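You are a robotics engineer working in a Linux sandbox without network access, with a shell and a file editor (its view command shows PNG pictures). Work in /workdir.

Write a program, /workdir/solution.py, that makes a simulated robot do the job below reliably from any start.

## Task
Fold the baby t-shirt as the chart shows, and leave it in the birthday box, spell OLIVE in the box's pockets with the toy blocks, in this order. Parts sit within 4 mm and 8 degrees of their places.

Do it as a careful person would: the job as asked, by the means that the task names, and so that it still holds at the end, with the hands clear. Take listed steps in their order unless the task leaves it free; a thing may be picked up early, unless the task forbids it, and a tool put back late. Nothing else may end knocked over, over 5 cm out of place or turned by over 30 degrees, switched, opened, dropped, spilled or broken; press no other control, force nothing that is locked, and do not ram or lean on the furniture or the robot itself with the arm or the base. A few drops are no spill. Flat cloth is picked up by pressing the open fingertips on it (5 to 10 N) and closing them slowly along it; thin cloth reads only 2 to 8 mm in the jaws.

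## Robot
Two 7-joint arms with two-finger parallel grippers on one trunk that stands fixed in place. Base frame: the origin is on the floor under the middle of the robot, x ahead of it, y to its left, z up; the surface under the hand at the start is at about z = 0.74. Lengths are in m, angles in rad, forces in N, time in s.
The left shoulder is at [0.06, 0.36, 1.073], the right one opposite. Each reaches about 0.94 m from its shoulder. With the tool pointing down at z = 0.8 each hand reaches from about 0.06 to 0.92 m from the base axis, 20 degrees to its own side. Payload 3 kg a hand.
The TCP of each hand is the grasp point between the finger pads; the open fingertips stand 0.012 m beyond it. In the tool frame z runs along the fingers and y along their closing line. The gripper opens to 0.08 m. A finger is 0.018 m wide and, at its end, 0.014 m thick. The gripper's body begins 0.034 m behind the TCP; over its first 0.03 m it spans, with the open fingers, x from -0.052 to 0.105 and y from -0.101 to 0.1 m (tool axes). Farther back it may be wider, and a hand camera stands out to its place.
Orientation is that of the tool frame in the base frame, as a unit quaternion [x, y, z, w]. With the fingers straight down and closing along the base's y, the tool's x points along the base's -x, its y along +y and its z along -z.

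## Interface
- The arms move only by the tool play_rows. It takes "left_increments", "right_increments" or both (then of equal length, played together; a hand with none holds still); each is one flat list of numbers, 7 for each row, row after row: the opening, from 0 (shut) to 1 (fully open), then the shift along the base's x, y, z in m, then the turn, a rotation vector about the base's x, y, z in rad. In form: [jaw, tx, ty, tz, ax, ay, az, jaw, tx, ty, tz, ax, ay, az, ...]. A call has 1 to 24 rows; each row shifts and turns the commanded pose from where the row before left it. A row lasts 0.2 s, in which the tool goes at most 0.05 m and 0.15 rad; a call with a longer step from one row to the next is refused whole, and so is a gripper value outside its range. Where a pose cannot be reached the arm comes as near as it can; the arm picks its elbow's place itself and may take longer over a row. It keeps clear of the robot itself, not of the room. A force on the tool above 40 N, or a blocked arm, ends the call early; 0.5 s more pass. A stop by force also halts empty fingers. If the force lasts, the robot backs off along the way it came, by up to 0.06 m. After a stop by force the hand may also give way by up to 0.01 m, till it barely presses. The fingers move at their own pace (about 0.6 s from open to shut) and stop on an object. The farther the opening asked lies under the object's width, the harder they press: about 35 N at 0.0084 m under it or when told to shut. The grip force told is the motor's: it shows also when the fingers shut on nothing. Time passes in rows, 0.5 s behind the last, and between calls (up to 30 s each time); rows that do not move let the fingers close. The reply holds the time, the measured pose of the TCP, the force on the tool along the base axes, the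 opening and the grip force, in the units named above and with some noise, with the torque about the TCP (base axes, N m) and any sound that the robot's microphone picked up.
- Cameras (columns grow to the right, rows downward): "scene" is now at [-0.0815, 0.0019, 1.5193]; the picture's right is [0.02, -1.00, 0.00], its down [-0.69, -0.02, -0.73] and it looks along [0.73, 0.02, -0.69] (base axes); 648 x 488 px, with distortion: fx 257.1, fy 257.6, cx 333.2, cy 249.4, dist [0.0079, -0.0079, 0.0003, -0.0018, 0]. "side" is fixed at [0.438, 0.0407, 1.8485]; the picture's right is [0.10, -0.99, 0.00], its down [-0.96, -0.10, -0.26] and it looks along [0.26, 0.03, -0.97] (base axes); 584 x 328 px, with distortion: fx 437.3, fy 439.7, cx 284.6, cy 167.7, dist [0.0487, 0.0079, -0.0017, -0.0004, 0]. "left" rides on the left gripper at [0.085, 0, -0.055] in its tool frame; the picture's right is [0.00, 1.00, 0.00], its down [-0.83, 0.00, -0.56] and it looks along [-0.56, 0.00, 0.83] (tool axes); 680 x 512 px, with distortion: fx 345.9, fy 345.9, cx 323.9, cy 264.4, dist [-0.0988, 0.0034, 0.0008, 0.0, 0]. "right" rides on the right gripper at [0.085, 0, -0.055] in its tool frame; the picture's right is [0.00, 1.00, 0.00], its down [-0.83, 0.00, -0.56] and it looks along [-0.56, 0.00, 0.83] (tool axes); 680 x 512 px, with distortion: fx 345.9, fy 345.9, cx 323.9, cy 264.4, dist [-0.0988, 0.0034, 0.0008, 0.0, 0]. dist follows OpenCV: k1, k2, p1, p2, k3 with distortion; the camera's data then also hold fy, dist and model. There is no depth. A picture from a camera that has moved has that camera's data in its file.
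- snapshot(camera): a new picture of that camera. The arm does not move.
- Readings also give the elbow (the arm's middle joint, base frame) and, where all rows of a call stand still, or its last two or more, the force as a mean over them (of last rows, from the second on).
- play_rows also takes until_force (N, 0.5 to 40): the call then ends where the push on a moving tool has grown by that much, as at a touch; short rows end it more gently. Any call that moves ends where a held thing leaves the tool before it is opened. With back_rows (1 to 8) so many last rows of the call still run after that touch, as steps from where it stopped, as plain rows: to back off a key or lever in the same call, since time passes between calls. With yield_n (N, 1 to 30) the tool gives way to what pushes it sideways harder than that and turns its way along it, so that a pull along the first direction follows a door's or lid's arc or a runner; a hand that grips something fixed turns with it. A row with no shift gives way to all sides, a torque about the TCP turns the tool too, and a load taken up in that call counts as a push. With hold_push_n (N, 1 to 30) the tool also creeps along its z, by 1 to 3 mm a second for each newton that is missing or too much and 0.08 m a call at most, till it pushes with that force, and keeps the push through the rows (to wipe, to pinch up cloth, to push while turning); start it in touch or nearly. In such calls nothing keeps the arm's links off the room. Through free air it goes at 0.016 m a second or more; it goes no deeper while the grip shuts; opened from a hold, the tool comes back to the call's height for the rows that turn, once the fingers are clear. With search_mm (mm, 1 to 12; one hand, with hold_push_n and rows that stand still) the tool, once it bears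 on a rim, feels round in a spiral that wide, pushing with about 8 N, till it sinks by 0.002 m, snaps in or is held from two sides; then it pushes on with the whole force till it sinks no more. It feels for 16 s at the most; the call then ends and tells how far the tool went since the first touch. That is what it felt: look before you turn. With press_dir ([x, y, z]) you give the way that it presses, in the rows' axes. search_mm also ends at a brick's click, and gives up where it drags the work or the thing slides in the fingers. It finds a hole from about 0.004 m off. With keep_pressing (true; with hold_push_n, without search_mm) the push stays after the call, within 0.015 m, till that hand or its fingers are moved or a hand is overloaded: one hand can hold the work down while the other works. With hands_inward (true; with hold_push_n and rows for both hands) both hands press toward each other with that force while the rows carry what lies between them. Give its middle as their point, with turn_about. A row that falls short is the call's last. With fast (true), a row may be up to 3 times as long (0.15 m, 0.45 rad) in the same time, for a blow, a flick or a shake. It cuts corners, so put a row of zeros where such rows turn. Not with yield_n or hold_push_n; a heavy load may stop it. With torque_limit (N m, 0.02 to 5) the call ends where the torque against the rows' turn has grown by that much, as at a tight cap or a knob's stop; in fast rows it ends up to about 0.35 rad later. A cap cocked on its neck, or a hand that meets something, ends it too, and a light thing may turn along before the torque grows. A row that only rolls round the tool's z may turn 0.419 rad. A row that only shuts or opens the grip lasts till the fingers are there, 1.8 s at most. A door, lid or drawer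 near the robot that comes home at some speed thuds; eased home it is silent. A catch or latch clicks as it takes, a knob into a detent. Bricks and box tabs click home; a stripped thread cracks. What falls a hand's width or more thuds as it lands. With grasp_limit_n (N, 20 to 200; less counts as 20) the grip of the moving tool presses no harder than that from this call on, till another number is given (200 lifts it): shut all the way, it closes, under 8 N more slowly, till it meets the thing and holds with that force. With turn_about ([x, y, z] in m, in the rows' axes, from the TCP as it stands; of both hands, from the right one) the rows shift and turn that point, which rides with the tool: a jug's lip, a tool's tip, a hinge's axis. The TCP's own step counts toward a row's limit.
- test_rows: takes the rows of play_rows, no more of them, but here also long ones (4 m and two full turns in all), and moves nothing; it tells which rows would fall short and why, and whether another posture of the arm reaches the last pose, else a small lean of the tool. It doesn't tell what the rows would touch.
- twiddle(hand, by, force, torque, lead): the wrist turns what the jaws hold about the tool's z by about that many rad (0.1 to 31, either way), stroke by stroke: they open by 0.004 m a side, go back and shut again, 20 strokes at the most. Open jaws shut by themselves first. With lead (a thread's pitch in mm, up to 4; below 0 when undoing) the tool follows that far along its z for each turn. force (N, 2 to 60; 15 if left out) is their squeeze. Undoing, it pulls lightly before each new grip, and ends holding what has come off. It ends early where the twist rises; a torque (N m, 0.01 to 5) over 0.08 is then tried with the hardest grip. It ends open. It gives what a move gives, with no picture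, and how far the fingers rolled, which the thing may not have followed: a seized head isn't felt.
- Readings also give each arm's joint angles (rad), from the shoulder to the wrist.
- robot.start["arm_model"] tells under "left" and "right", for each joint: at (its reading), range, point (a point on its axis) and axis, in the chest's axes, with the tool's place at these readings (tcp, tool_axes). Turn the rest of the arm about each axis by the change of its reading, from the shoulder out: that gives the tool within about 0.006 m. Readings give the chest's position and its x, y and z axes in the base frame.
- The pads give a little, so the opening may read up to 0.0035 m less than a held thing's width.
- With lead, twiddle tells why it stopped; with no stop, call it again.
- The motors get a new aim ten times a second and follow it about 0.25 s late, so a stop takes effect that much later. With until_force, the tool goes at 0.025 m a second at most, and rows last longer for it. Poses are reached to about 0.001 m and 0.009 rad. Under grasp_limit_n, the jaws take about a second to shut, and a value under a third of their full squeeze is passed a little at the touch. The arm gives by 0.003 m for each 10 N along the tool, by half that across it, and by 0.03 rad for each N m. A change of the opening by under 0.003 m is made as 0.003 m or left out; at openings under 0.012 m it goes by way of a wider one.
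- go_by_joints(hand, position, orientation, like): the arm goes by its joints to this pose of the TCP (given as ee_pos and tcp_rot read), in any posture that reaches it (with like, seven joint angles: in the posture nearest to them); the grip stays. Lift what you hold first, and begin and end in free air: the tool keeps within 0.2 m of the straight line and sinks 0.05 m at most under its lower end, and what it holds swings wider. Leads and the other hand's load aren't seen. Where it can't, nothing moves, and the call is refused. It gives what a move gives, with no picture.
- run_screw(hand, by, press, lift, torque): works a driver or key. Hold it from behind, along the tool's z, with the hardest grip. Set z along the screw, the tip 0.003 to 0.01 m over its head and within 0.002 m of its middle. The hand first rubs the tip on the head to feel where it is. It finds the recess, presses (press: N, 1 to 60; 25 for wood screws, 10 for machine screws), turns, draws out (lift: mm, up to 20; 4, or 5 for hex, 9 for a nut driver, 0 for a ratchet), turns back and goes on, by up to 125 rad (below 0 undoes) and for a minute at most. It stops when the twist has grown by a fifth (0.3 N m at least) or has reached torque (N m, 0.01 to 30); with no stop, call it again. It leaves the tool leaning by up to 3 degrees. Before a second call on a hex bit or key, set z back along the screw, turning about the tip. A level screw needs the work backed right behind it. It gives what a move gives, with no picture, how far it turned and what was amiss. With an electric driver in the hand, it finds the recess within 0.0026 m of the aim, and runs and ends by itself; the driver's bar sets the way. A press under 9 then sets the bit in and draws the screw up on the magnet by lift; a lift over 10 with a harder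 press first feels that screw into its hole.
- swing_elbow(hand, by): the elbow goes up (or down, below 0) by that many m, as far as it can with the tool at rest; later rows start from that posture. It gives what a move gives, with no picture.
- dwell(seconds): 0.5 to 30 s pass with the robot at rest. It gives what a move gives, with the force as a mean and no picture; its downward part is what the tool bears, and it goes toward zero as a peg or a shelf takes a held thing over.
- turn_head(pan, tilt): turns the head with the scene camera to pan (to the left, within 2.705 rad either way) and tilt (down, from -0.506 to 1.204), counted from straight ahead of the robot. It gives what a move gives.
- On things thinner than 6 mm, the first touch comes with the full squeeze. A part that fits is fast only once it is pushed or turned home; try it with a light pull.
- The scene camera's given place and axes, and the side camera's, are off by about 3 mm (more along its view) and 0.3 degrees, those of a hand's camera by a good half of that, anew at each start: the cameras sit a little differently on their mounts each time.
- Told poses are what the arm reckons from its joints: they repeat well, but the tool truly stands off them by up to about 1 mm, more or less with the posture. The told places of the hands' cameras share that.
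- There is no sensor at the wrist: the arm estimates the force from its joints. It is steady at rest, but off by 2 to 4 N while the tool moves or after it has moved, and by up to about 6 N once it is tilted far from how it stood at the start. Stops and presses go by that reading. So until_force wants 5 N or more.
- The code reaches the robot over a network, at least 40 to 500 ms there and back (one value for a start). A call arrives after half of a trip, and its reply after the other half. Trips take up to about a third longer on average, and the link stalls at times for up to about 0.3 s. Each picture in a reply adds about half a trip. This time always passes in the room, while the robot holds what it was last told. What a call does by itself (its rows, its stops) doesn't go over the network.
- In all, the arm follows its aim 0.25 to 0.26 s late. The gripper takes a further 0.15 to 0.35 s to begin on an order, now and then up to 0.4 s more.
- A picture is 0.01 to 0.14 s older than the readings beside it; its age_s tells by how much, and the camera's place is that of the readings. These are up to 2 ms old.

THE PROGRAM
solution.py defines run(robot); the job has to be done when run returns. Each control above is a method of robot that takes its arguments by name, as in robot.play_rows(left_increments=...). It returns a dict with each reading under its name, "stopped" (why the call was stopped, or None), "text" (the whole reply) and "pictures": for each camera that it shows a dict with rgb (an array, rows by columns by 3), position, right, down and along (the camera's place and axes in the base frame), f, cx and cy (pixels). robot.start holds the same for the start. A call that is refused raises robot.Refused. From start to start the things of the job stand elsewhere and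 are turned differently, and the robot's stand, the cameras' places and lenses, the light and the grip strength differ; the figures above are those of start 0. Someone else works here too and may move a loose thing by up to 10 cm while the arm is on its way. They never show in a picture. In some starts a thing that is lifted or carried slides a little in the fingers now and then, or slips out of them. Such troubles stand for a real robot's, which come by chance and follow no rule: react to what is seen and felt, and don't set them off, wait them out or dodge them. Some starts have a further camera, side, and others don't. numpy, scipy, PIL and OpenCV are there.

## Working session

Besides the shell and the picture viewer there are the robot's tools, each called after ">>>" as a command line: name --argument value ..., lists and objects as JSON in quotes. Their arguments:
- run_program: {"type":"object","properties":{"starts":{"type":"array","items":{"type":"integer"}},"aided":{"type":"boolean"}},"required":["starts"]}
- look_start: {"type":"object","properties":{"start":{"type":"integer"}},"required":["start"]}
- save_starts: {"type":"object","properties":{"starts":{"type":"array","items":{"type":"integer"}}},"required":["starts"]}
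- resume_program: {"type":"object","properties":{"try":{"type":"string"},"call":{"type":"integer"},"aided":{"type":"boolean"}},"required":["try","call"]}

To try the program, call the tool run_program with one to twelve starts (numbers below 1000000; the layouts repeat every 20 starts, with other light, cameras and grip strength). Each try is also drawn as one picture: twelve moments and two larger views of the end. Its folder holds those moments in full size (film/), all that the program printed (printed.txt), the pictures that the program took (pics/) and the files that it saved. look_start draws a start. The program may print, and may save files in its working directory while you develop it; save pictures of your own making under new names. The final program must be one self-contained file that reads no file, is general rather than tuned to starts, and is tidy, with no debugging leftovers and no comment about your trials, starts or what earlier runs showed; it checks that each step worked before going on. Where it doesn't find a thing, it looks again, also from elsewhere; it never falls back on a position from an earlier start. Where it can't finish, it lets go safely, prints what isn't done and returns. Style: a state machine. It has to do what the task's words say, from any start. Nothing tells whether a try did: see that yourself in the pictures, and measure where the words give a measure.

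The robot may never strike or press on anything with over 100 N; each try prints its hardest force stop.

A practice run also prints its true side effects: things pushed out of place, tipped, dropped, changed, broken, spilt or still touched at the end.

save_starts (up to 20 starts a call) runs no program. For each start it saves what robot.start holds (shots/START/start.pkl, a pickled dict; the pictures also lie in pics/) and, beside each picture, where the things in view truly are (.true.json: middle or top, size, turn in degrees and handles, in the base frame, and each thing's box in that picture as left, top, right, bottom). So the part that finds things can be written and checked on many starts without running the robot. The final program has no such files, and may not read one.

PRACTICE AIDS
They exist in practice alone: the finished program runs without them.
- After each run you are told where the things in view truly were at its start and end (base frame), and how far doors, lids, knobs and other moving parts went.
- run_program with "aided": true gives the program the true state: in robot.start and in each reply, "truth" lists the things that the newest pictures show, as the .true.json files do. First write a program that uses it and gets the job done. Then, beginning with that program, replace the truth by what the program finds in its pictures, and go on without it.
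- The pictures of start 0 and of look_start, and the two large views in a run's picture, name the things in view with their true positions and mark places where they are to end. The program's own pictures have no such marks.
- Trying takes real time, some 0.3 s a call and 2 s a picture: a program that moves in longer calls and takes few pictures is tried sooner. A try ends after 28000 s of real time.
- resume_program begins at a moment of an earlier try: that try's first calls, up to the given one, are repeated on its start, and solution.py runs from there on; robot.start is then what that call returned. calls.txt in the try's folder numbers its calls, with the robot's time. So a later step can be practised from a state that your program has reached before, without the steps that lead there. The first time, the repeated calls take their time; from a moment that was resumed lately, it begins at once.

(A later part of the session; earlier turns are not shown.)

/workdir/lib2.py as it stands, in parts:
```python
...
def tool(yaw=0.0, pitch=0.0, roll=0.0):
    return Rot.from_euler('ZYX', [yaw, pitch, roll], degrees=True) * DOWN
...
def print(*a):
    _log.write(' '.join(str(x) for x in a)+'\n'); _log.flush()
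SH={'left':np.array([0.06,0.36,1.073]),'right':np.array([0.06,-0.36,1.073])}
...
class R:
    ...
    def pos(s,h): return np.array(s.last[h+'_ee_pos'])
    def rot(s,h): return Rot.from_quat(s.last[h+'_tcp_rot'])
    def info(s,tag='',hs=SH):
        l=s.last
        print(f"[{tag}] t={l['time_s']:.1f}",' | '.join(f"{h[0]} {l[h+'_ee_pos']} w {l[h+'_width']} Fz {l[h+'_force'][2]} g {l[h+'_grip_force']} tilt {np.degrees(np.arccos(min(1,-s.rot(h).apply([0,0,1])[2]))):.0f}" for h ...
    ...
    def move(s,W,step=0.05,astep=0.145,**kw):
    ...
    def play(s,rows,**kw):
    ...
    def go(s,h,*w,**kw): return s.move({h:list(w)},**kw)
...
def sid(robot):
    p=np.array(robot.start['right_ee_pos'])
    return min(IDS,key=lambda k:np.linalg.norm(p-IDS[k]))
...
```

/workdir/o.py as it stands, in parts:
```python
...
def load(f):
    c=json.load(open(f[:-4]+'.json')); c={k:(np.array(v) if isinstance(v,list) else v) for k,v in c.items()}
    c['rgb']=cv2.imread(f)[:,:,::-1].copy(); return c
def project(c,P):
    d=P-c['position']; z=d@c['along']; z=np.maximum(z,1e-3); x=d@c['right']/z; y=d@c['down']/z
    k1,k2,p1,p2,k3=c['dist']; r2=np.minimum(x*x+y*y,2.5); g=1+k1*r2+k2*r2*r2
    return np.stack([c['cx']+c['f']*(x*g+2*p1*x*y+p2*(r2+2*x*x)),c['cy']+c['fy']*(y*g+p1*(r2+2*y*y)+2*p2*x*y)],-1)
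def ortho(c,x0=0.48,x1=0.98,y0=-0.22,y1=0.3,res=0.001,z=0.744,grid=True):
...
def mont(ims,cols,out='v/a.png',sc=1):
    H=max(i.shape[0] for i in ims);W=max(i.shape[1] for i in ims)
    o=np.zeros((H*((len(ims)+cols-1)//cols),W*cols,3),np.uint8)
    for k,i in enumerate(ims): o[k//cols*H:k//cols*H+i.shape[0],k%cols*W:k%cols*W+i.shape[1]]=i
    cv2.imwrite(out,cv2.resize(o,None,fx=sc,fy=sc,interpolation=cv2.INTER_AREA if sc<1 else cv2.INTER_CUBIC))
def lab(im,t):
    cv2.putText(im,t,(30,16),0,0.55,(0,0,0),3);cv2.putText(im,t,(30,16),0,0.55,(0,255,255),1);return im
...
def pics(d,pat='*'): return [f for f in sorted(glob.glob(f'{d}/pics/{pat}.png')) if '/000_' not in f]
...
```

View /workdir/v/b.png

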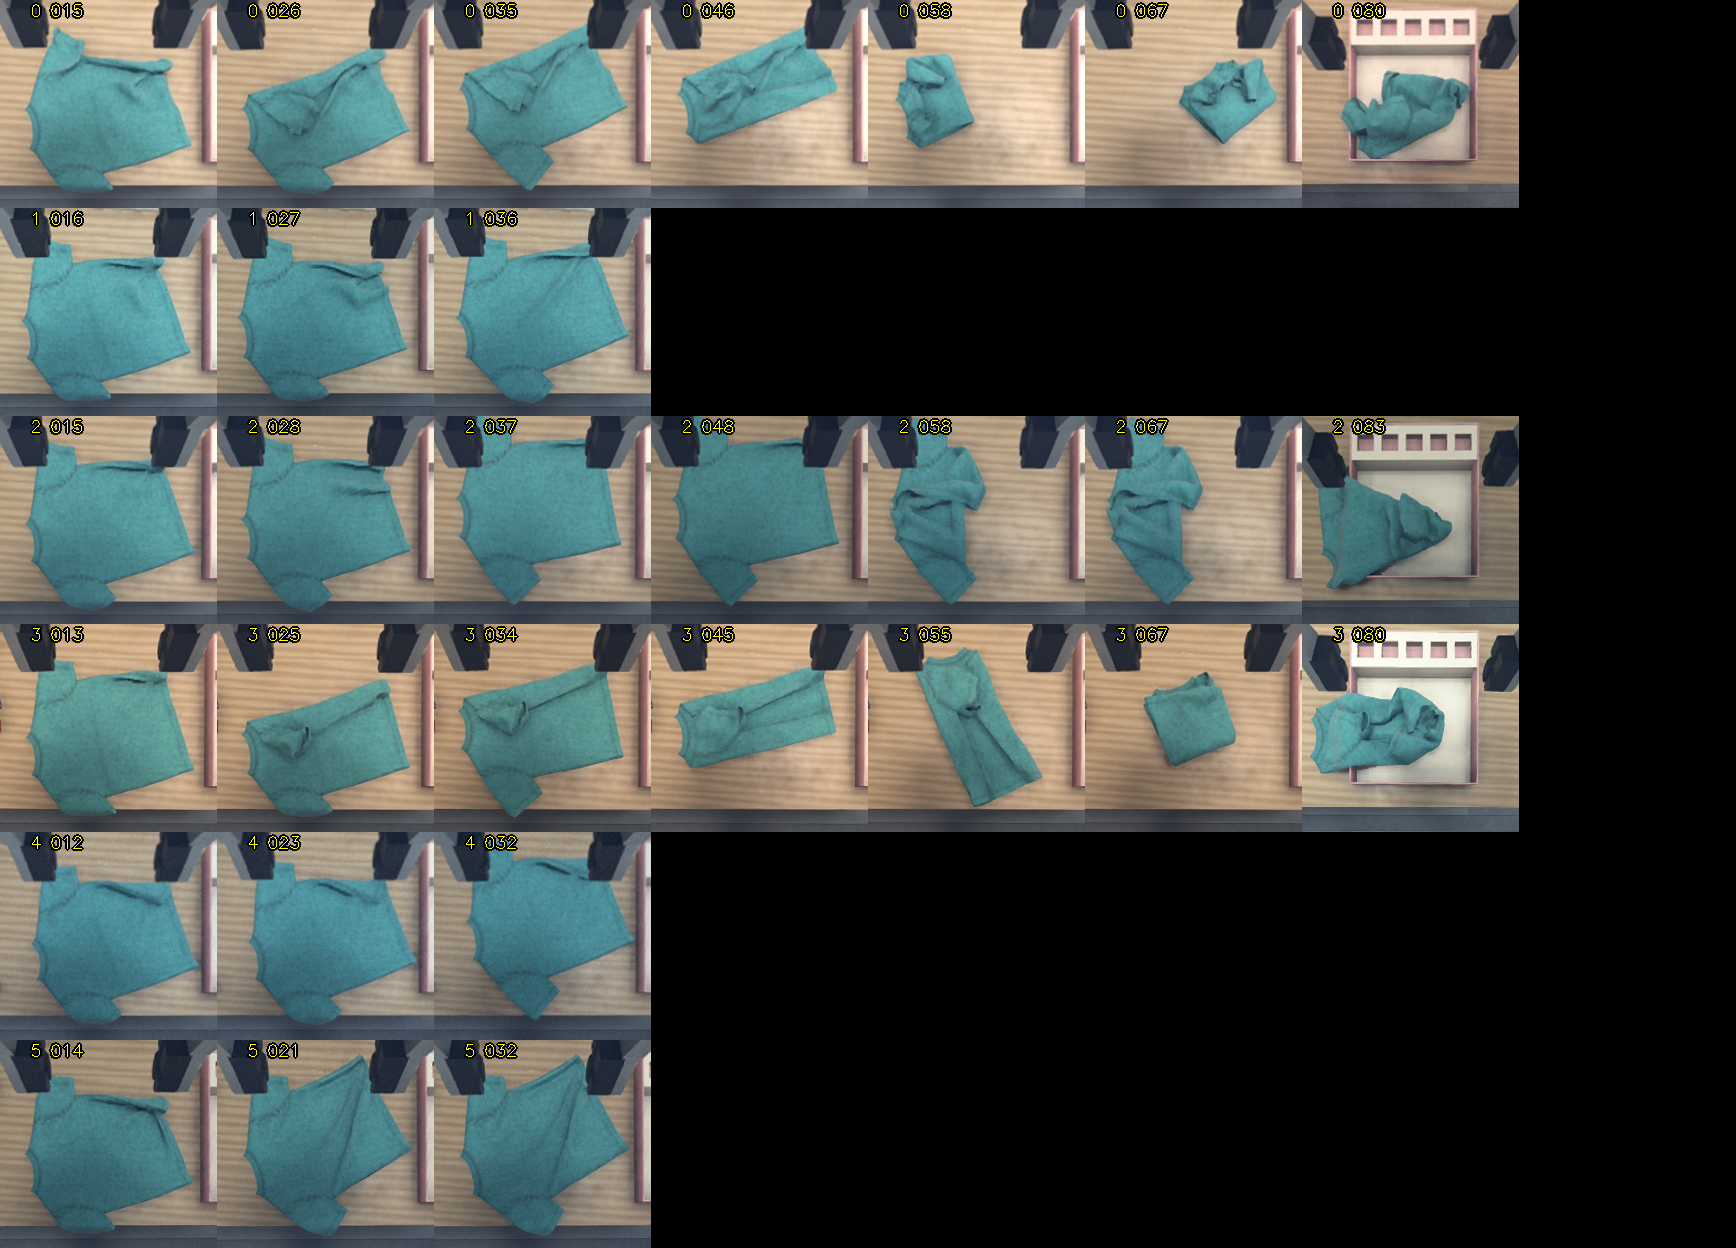

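View /workdir/v/a.png

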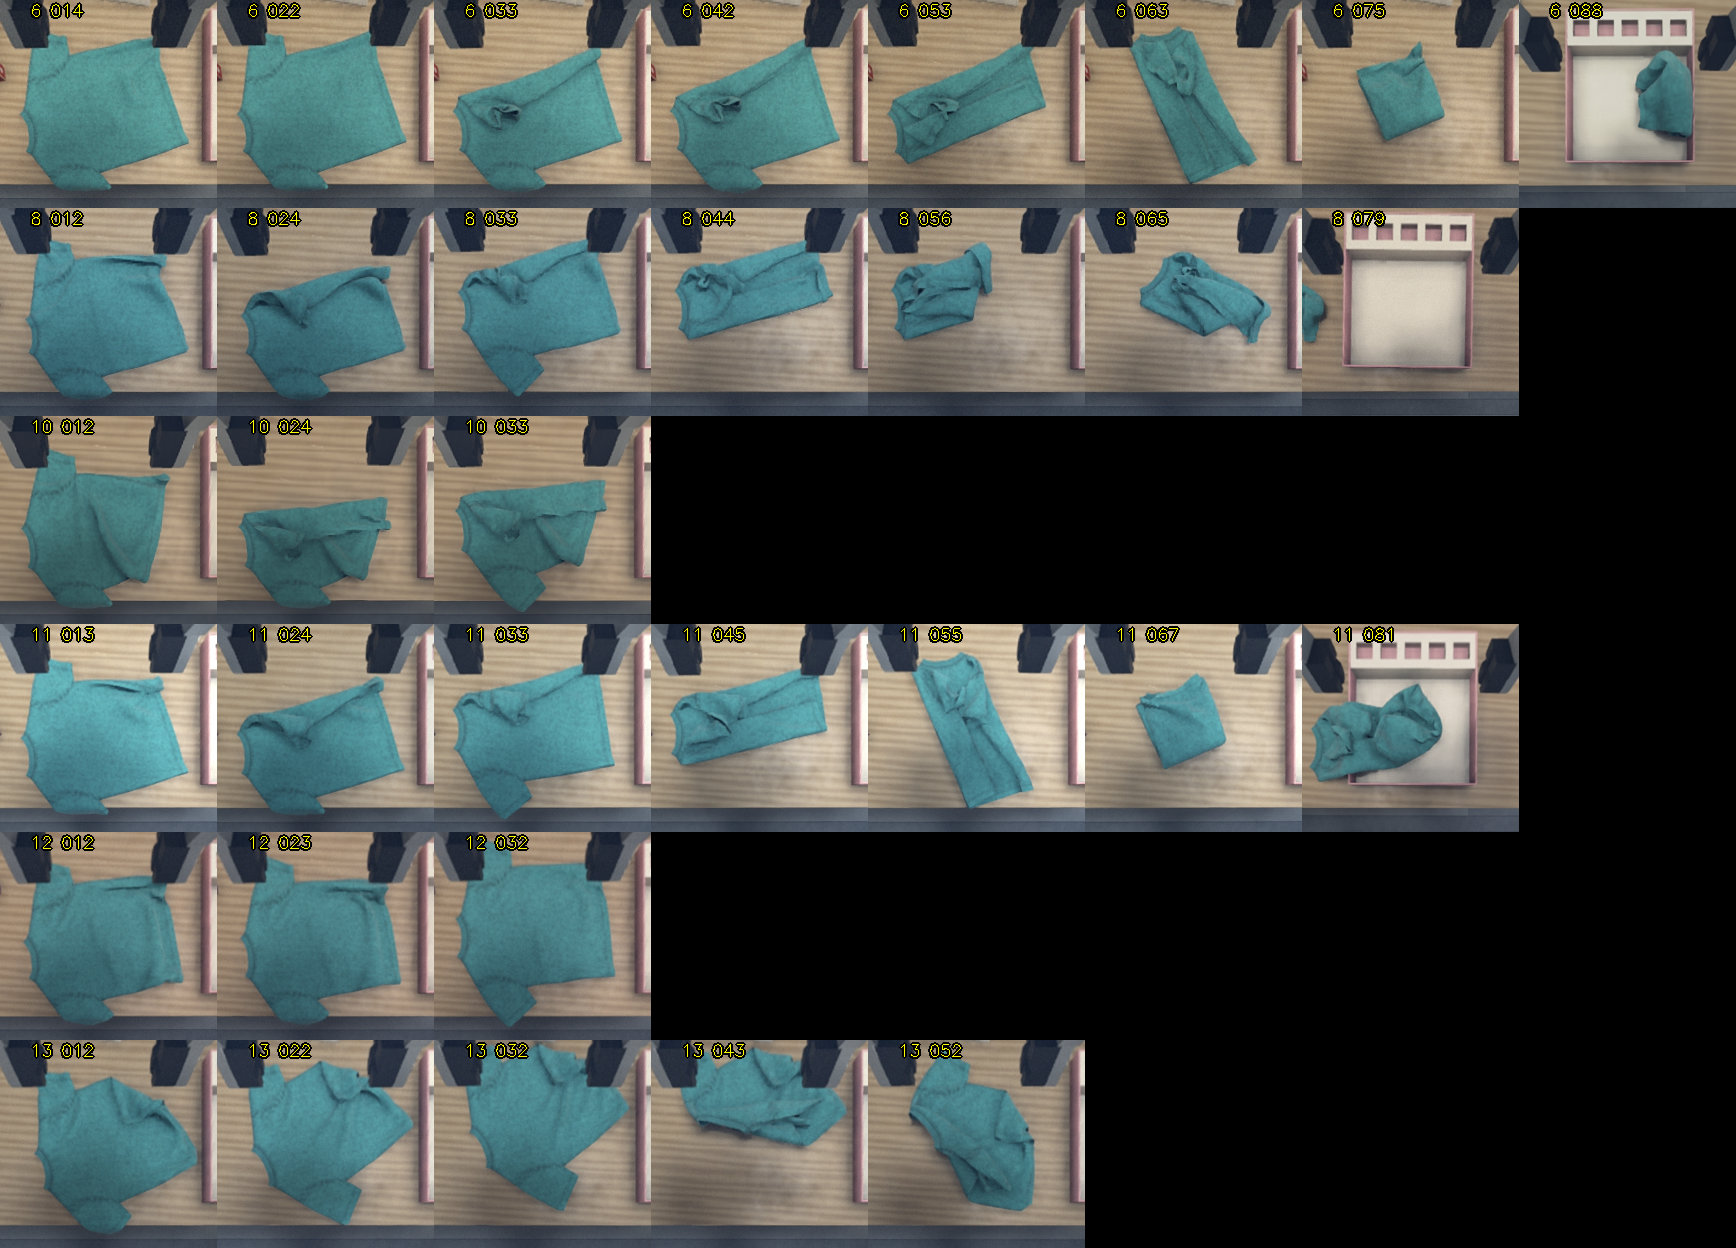

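```bash
cd /workdir; cat > t2.py <<'E'
import o,sys,cv2,numpy as np
ims=[]
for s in (3,6,11):
    fs=o.pics(f'runs/009_start{s}')
    for f in fs[-4:]:
        c=o.load(f)
        if 'scene' in f:
            u,v=o.project(c,np.array([0.66,0.0,0.88])).astype(int); w=int(c['f']*0.22)
            im=cv2.resize(c['rgb'][max(v-w,0):v+w,max(u-w,0):u+w,::-1],(420,420),interpolation=cv2.INTER_CUBIC)
        elif 'right' in f: im=o.ortho(c,x0=0.55,x1=0.89,y0=-0.44,y1=-0.07,res=0.00085,z=0.755)
        else: im=o.ortho(c,x0=0.52,x1=0.89,y0=-0.12,y1=0.22,res=0.00085,z=0.752)
        ims.append(o.lab(im,f[9:]))
o.mont(ims,4)
E
python3 t2.py; for s in 3 6 ; do sed -n '/^side/,$p' runs/009_start$s/log.txt | cut -c1-210 | sed 's/own_corners.*lies/lies/'; done; grep -h real runs/009*/log.txt
```

```text
side {'left': array([0.8313, 0.1516]), 'right': array([ 0.8093, -0.0731])} nk [0.6355 0.206 ] u [-0.263   0.9648]
[shut] t=37.8 l [0.8321, 0.1525, 0.7557] w 0.0023 Fz 2.4 g 28.1 tilt 4 | r [0.8091, -0.073, 0.757] w 0.0034 Fz 4.2 g 28.5 tilt 5
[folded] t=41.9 l [0.6403, 0.1007, 0.7631] w 0.0023 Fz -2.1 g 27.8 tilt 0 | r [0.7734, -0.0835, 0.7655] w 0.0034 Fz 0.9 g 27.9 tilt 0
   shirt  {'centre': [0.661, 0.051, 0.745], 'top_z': 0.773, 'lies_open': 0.71, 'neck': [0.643, 0.20
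[pressed] t=53.6 l [0.7078, 0.1475, 0.759] w 0.0084 Fz -0.4 g 0.1 tilt 0 | r [0.7645, -0.0341, 0.7617] w 0.0072 Fz 2.2 g 0.0 tilt 0
[pushed] t=54.9 l [0.7583, 0.1473, 0.7568] w 0.008 Fz 5.0 g 0.1 tilt 0 | r [0.815, -0.0349, 0.7618] w 0.0072 Fz 1.0 g 0.2 tilt 11
   shirt  {'centre': [0.703, 0.055, 0.745], 'top_z': 0.773, 'lies_open': 0.76, 'neck': [0.697, 0.211
far edge from collar 0.06400413219202891
side {'left': array([0.5297, 0.0752]), 'right': array([ 0.6377, -0.123 ])} nk [0.691  0.2125] u [-0.2489  0.9685]
[shut] t=66.4 l [0.5297, 0.0747, 0.755] w 0.0019 Fz 2.8 g 28.5 tilt 0 | r [0.6382, -0.1234, 0.7558] w 0.0023 Fz 2.9 g 27.8 tilt 0
[folded] t=70.3 l [0.7257, 0.1257, 0.7656] w 0.0019 Fz 0.1 g 27.4 tilt 0 | r [0.7268, -0.1003, 0.766] w 0.0023 Fz 2.1 g 27.7 tilt 0
   shirt  {'centre': [0.716, 0.06, 0.748], 'top_z': 0.777, 'lies_open': 0.52, 'neck': [0.684, 0.211,
strip len 0.344 widths [0.142, 0.145, 0.143, 0.144, 0.149, 0.147] collar off 0.006 u [-0.2546  0.967 ]
[pressed] t=83.5 l [0.6891, 0.1483, 0.7609] w 0.0718 Fz 0.0 g 0.0 tilt 0 | r [0.746, -0.0701, 0.7627] w 0.0714 Fz 0.9 g 0.0 tilt 0
[pushed] t=88.0 l [0.7943, 0.0882, 0.7583] w 0.0714 Fz 4.5 g 0.0 tilt 0 | r [0.5847, 0.0034, 0.7573] w 0.0714 Fz 4.6 g 0.1 tilt 0
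   shirt  {'centre': [0.712, 0.047, 0.747], 'top_z': 0.777, 'lies_open': 0.53, 'neck': [0.855, 0.103,
strip len 0.34 widths [0.141, 0.145, 0.143, 0.147, 0.157, 0.16] collar off 0.011 u [0.9054 0.4245]
[shut] t=101.4 l [0.5393, 0.0201, 0.7581] w 0.003 Fz 3.2 g 28.1 tilt 8 | r [0.5828, -0.0731, 0.7574] w 0.0027 Fz 4.7 g 27.7 tilt 8
[folded] t=107.6 l [0.7455, 0.1168, 0.772] w 0.003 Fz -0.5 g 27.8 tilt 8 | r [0.7885, 0.0232, 0.7721] w 0.0023 Fz 2.8 g 27.7 tilt 14
   shirt  {'centre': [0.707, 0.046, 0.753], 'top_z': 0.783, 'lies_open': 0.28, 'neck': [0.788, 0.08, 0
strip len 0.17 widths [0.16, 0.164, 0.163, 0.16, 0.158, 0.156] collar off 0.014 u [0.9055 0.4244]
[shut] t=123.9 r [0.7666, 0.0638, 0.7649] w 0.0034 Fz 3.6 g 27.9 tilt 12
[up] t=126.4 r [0.6358, 0.0035, 0.9803] w 0.0034 Fz 1.1 g 28.4 tilt 0
[laid] t=130.9 r [0.6906, -0.3588, 0.7705] w 0.0034 Fz 2.4 g 28.3 tilt 0
[opened] t=133.2 r [0.6907, -0.3591, 0.7685] w 0.0517 Fz 1.8 g 0.1 tilt 0
   shirt  {'centre': [0.682, -0.218, 0.763], 'top_z': 0.807, 'lies_open': 0.4, 'neck': [0.675, -0.
real 1876.615787744522
side {'left': array([0.8244, 0.1643]), 'right': array([ 0.8414, -0.0504])} nk [0.633  0.2195] u [-0.2946  0.9556]
[shut] t=51.2 l [0.8247, 0.1645, 0.7547] w 0.0018 Fz 3.8 g 44.2 tilt 1 | r [0.841, -0.0509, 0.758] w 0.0 Fz 4.4 g 31.6 tilt 19
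[folded] t=54.8 l [0.6507, 0.1115, 0.7641] w 0.0018 Fz 0.7 g 43.9 tilt 0 | r [0.7588, -0.0758, 0.7642] w 0.0 Fz 1.5 g 32.1 tilt 0
   shirt  {'centre': [0.664, 0.06, 0.745], 'top_z': 0.785, 'lies_open': 0.73, 'neck': [0.641, 0.215
[pressed] t=68.5 l [0.7115, 0.1627, 0.7609] w 0.0075 Fz 2.1 g 0.0 tilt 0 | r [0.7752, -0.0175, 0.7619] w 0.0081 Fz 2.3 g 0.0 tilt 2
[pushed] t=70.0 l [0.7621, 0.1628, 0.759] w 0.0075 Fz -0.7 g 0.1 tilt 0 | r [0.8247, -0.0161, 0.762] w 0.0081 Fz 0.1 g 0.0 tilt 17
   shirt  {'centre': [0.669, 0.059, 0.744], 'top_z': 0.785, 'lies_open': 0.77, 'neck': [0.644, 0.21
far edge from collar 0.10089788001032238
side {'left': array([0.528 , 0.0597]), 'right': array([ 0.6193, -0.1198])} nk [0.6005 0.2125] u [-0.3993  0.9168]
[shut] t=83.5 l [0.5282, 0.0592, 0.7547] w 0.0026 Fz 4.3 g 43.5 tilt 0 | r [0.6194, -0.1197, 0.7555] w 0.0021 Fz 3.6 g 44.0 tilt 0
[folded] t=86.4 l [0.6658, 0.1214, 0.7645] w 0.0026 Fz 1.7 g 44.4 tilt 0 | r [0.7349, -0.0692, 0.7648] w 0.0021 Fz -0.2 g 43.9 tilt 0
   shirt  {'centre': [0.689, 0.068, 0.747], 'top_z': 0.772, 'lies_open': 0.51, 'neck': [0.637, 0.21
strip len 0.348 widths [0.136, 0.141, 0.136, 0.138, 0.137, 0.147] collar off 0.005 u [-0.3907  0.9205]
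[pressed] t=99.6 l [0.6518, 0.1575, 0.7617] w 0.0718 Fz 0.7 g 0.0 tilt 0 | r [0.74, -0.0494, 0.7618] w 0.072 Fz 1.4 g 0.1 tilt 0
[pushed] t=104.2 l [0.7934, 0.0878, 0.7583] w 0.0718 Fz 3.1 g 0.1 tilt 1 | r [0.5834, 0.003, 0.7567] w 0.072 Fz 3.0 g 0.1 tilt 0
   shirt  {'centre': [0.705, 0.051, 0.747], 'top_z': 0.772, 'lies_open': 0.52, 'neck': [0.849, 0.10
strip len 0.346 widths [0.13, 0.141, 0.138, 0.14, 0.145, 0.154] collar off 0.009 u [0.9063 0.4227]
[shut] t=118.6 l [0.5324, 0.0268, 0.7575] w 0.0026 Fz 3.2 g 44.0 tilt 8 | r [0.5765, -0.0676, 0.7577] w 0.0018 Fz 3.9 g 43.8 tilt 8
[folded] t=125.4 l [0.7494, 0.1268, 0.7723] w 0.0026 Fz 0.9 g 44.5 tilt 8 | r [0.7944, 0.0339, 0.772] w 0.0018 Fz 0.6 g 44.5 tilt 16
   shirt  {'centre': [0.705, 0.055, 0.754], 'top_z': 0.778, 'lies_open': 0.25, 'neck': [0.778, 0.082,
strip len 0.168 widths [0.149, 0.148, 0.149, 0.147, 0.145, 0.143] collar off 0.006 u [0.9193 0.3936]
[shut] t=143.1 r [0.7614, 0.0726, 0.7615] w 0.007 Fz 4.0 g 29.2 tilt 12
[up] t=145.9 r [0.6289, 0.0157, 0.9778] w 0.007 Fz -0.1 g 29.2 tilt 0
[laid] t=151.4 r [0.6914, -0.3566, 0.7725] w 0.0068 Fz 5.9 g 27.4 tilt 0
[opened] t=153.8 r [0.6903, -0.3566, 0.7715] w 0.0798 Fz 2.3 g 0.2 tilt 0
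   shirt  {'centre': [0.703, -0.38, 0.768], 'top_z': 0.82, 'lies_open': 0.16, 'neck': [0.703, -0.3
real 2225.7406997680664
real 2113.8089768886566
real 2137.2731816768646
real 1994.1329598426819
real 1876.615787744522
real 2225.7406997680664
real 1594.2040252685547
```

View /workdir/v/a.png

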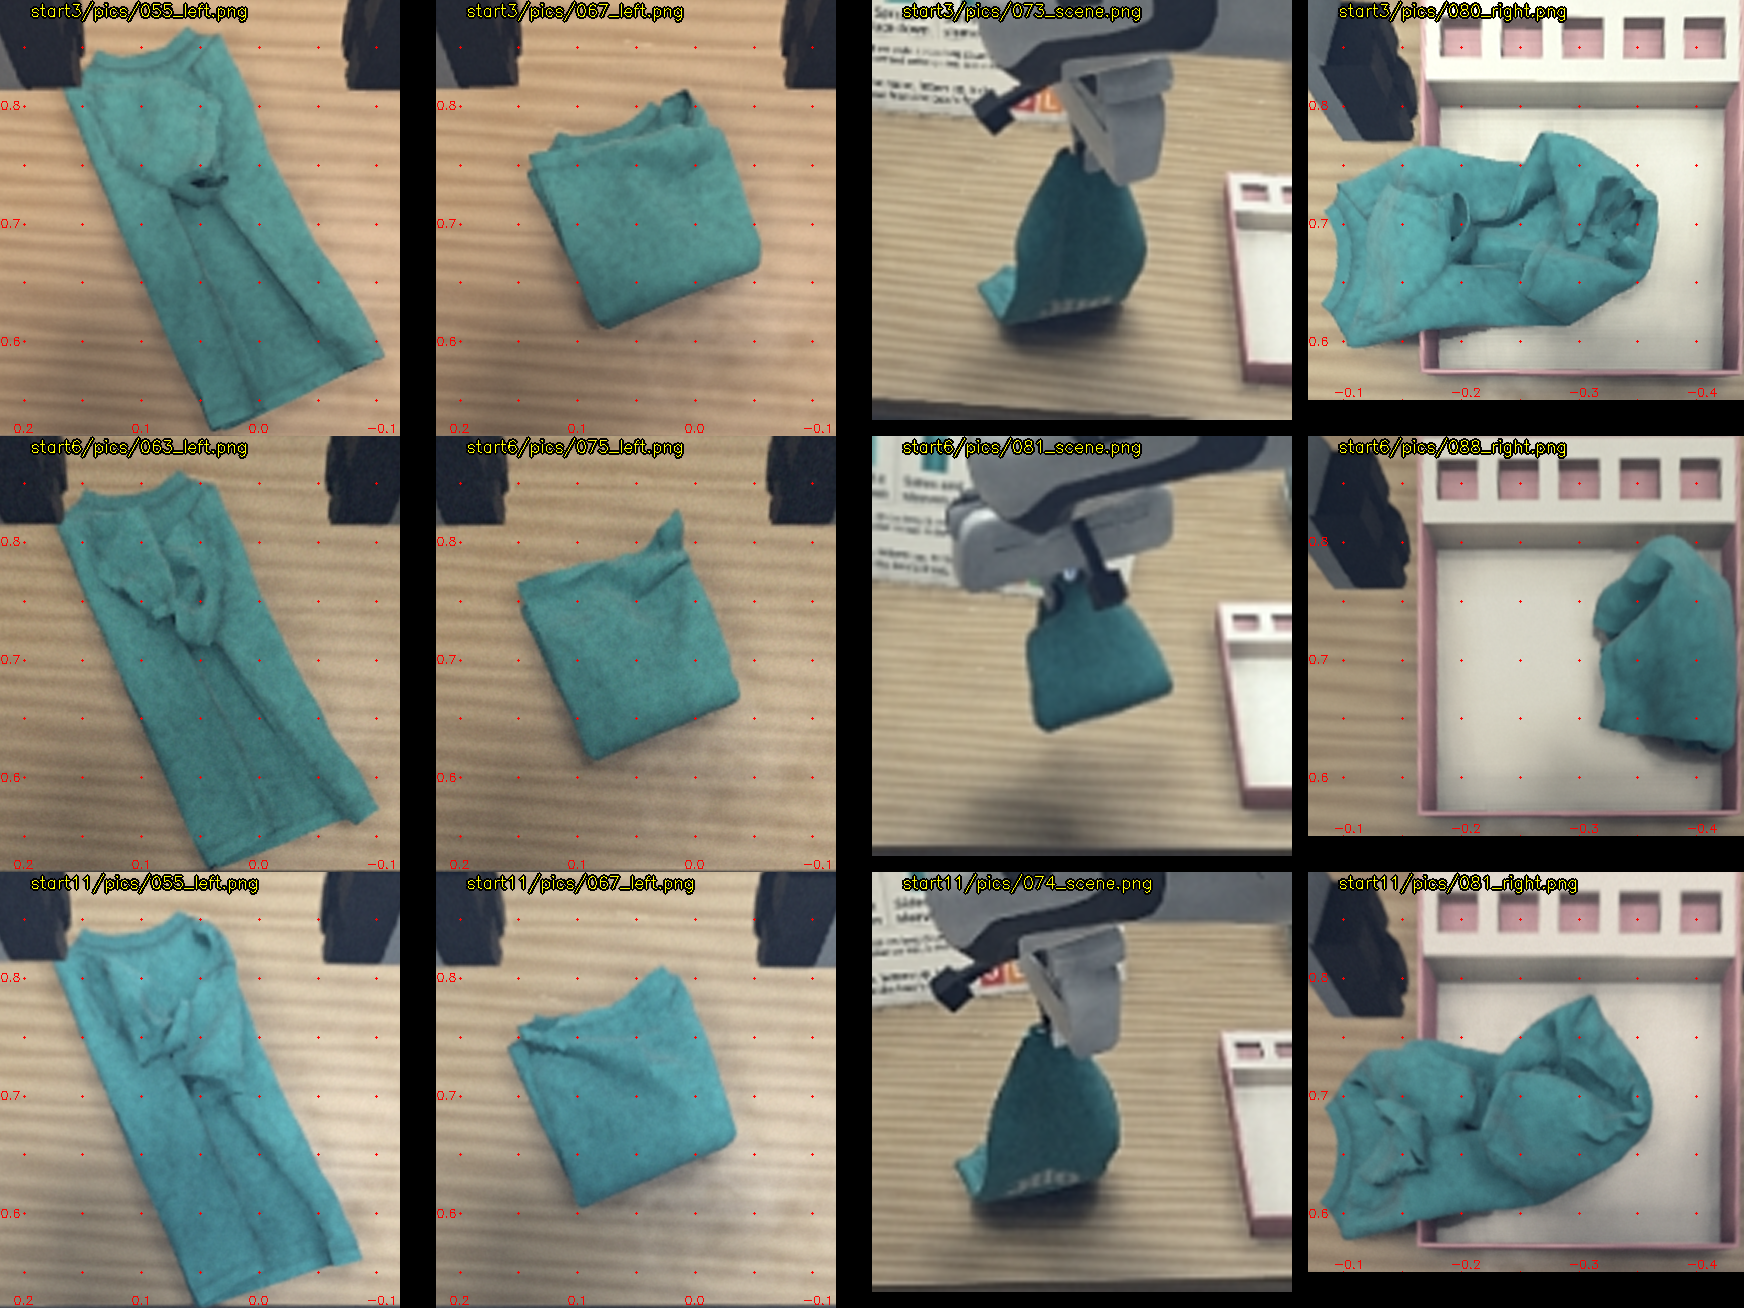

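```bash
cd /workdir; cp solution.py exp009.py; cat lib2.py > solution.py; cat >> solution.py <<'E'
import json
def campose(c,yaw,pitch):
    q=tool(yaw,pitch); return (np.array(c)-q.apply([0.085,0,-0.055]),q)
def run(robot):
    r=R(robot); k=sid(robot); t0=time.time(); n=[0]; T=[]
    def snap(c,tag):
        p=r.snap(c); T.append(dict(tag=tag,cam=c,truth=r.truth,pic=p,pos={h:r.pos(h) for h in SH},rot={h:r.rot(h).as_quat() for h in SH})); pickle.dump(T,open('shots.pkl','wb'))
    def block(name): return [t for t in r.truth if name in t['name']][0]
    dy=-0.2 if k==9 else 0
    if k in (0,1):
        Y={'left':-0.205,'right':-0.309}; Q={'left':tool(-90,-8),'right':tool(90,-8)}; x0=0.755 if k==0 else 0.77; L=0.165
        r.move({'left':[([0.65,0.1,1.0],Q['left'],0)],'right':[([0.65,-0.15,1.0],Q['right'],0)]}); r.info('a')
        r.move({'left':[([0.65,0.02,0.98],Q['left'])],'right':[([0.65,-0.084,0.98],Q['right'])]}); r.info('b')
        for w in [(0.66,-0.1,0.98),(0.70,0,0.97),(x0,0,0.94),(x0-0.04,0,0.89),(x0-0.1,0,0.83),(x0-0.16,0,0.775)]:
            r.move({h:[([w[0],Y[h]-w[1],w[2]],Q[h])] for h in SH}); r.info('c'); print(r.last['left_force'],r.last['right_force'],r.last['left_joint angles'])
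            r.snap('scene')
        r.move({h:[([0.62,Y[h],0.9],Q[h])] for h in SH})
        r.move({'left':[([0.6,0.1,1.0],Q['left'],1)],'right':[([0.6,-0.3,1.0],Q['right'],1)]})
    r.move({'left':[(*campose([0.64,0.37+dy,1.10],0,12),1)],'right':[(*campose([0.66,-0.3+dy,1.08],0,16),1)]}); r.info('look')
    snap('left','blocks'); B={c:block(c) for c in ('red','orange','green','blue','purple') if any(c in t['name'] for t in r.truth)}; snap('right','box')
    r.move({'left':[(*campose([0.78,0.37+dy,1.02],-180,-24),1)],'right':[(*campose([0.82,-0.3+dy,0.94],180,-24),1)]}); r.info('look')
    snap('left','blocks2'); snap('right','box2')
    r.move({'left':[(*campose([0.72,0.45+dy,0.98],-90,0),1)],'right':[([0.81,-0.3+dy,0.85],tool(90),1)]}); r.info('look')
    snap('left','blocks3'); snap('right','box3')
    r.go('right',([0.55,-0.3,0.95],tool(90)))
    c=min(B,key=lambda c:B[c]['centre'][0]); b=B[c]; p=np.array(b['centre']); yaw=b['yaw']+90; yaw=(yaw+45)%90-45-90*(k%2); q=tool(yaw); print(c,b)
    r.go('left',([*p[:2],0.85],q,0.65)); snap('left','hover')
    r.go('left',([*p[:2],0.78],q),([*p[:2],0.764],q)); r.play({'left':[[0]*7]}); r.info('grasp',['left'])
    r.go('left',([*p[:2],0.85],q)); snap('left','held'); r.info('held',['left'])
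    g=np.array([0.60,-0.06 if k!=9 else 0.03]); q=tool(yaw-(b['yaw']+90))
    r.go('left',([*g,0.85],q),([*g,0.78],q),([*g,0.7645],q)); r.info('put',['left']); r.play({'left':[[0.6]+[0]*6]}); r.go('left',([*g,0.85],q),([0.6,0.3,0.95],q))
    q=tool(90); r.go('right',([*g,0.85],q,0.65)); snap('right','hover'); b=block(c); print(b); p=np.array(b['centre']); q=tool(b['yaw']+180)
    r.go('right',([*p[:2],0.78],q),([*p[:2],0.770],q)); r.play({'right':[[0]*7]}); r.info('grasp',['right'])
    q=tool(90); g=np.array([0.845,-0.3+dy])
    r.go('right',([*p[:2],0.85],q),([0.8,g[1],0.85],q),([*g,0.82],q)); snap('right','held'); r.info('over',['right']); print(block(c))
    r.go('right',([*g,0.80],q)); r.go('right',([*g,0.76],q),until_force=6); r.info('down',['right']); snap('right','down'); print(block(c))
    r.play({'right':[[0.48]+[0]*6]}); r.info('open',['right']); r.go('right',([0.84,g[1],0.82],q),([0.81,g[1],0.85],q,1)); snap('right','after'); print(block(c))
    print('real',time.time()-t0,r.last['time_s'])
E
python3 -c "import ast;ast.parse(open('solution.py').read())"; python3 - <<'E'
import json,glob
print(json.load(open('/workdir/shots/0/pics/000_scene.true.json')))
E
```

```text
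{'time_s': 0.0, 'things': [{'name': 'birthday box', 'top': [0.69, -0.3, 0.744], 'size': [0.252, 0.232], 'yaw': -90.0}, {'name': 'baby t-shirt', 'centre': [0.769, 0.098, 0.761], 'corners': [[0.731, -0.011, 0.754], [0.893, 0.062, 0.744], [0.768, 0.18, 0.767], [0.69, 0.168, 0.75]], 'top_z': 0.802, 'own_corners': [[0.739, 0.003, 0.742], [0.78, 0.033, 0.762], [0.884, 0.055, 0.743], [0.702, 0.172, 0.741]], 'lies_open': 0.27, 'neck': [0.86, 0.1, 0.748], 'box': [297, 225, 342, 256]}, {'name': 'red toy block', 'centre': [0.803, 0.412, 0.756], 'size': [0.032, 0.032, 0.032], 'yaw': -82.0, 'tilt': 0, 'foot_top_z': [0.74, 0.772], 'box': [244, 231, 254, 241]}, {'name': 'orange toy block', 'centre': [0.664, 0.36, 0.756], 'size': [0.032, 0.032, 0.032], 'yaw': -122.0, 'tilt': 0, 'foot_top_z': [0.74, 0.772], 'box': [247, 251, 259, 263]}, {'name': 'green toy block', 'centre': [0.767, 0.355, 0.756], 'size': [0.032, 0.032, 0.032], 'yaw': -94.0, 'tilt': 0, 'foot_top_z': [0.74, 0.772], 'box': [255, 236, 265, 246]}, {'name': 'blue toy block', 'centre': [0.732, 0.478, 0.756], 'size': [0.032, 0.032, 0.032], 'yaw': -71.0, 'tilt': 0, 'foot_top_z': [0.74, 0.772], 'box': [225, 240, 235, 251]}, {'name': 'purple toy block', 'centre': [0.638, 0.447, 0.756], 'size': [0.032, 0.032, 0.032], 'yaw': -115.0, 'tilt': 0, 'foot_top_z': [0.74, 0.772], 'box': [224, 255, 237, 267]}, {'name': 'birthday box', 'centre': [0.725, -0.3, 0.757], 'size': [0.26, 0.31, 0.035], 'yaw': -90.0, 'tilt': 0, 'foot_top_z': [0.74, 0.775], 'box': [375, 223, 451, 279]}, {'name': 'folding chart', 'centre': [1.048, -0.005, 0.873], 'size': [0.42, 0.183, 0.265], 'yaw': -86.0, 'tilt': 0, 'foot_top_z': [0.74, 1.005], 'box': [296, 154, 383, 220]}]}
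```

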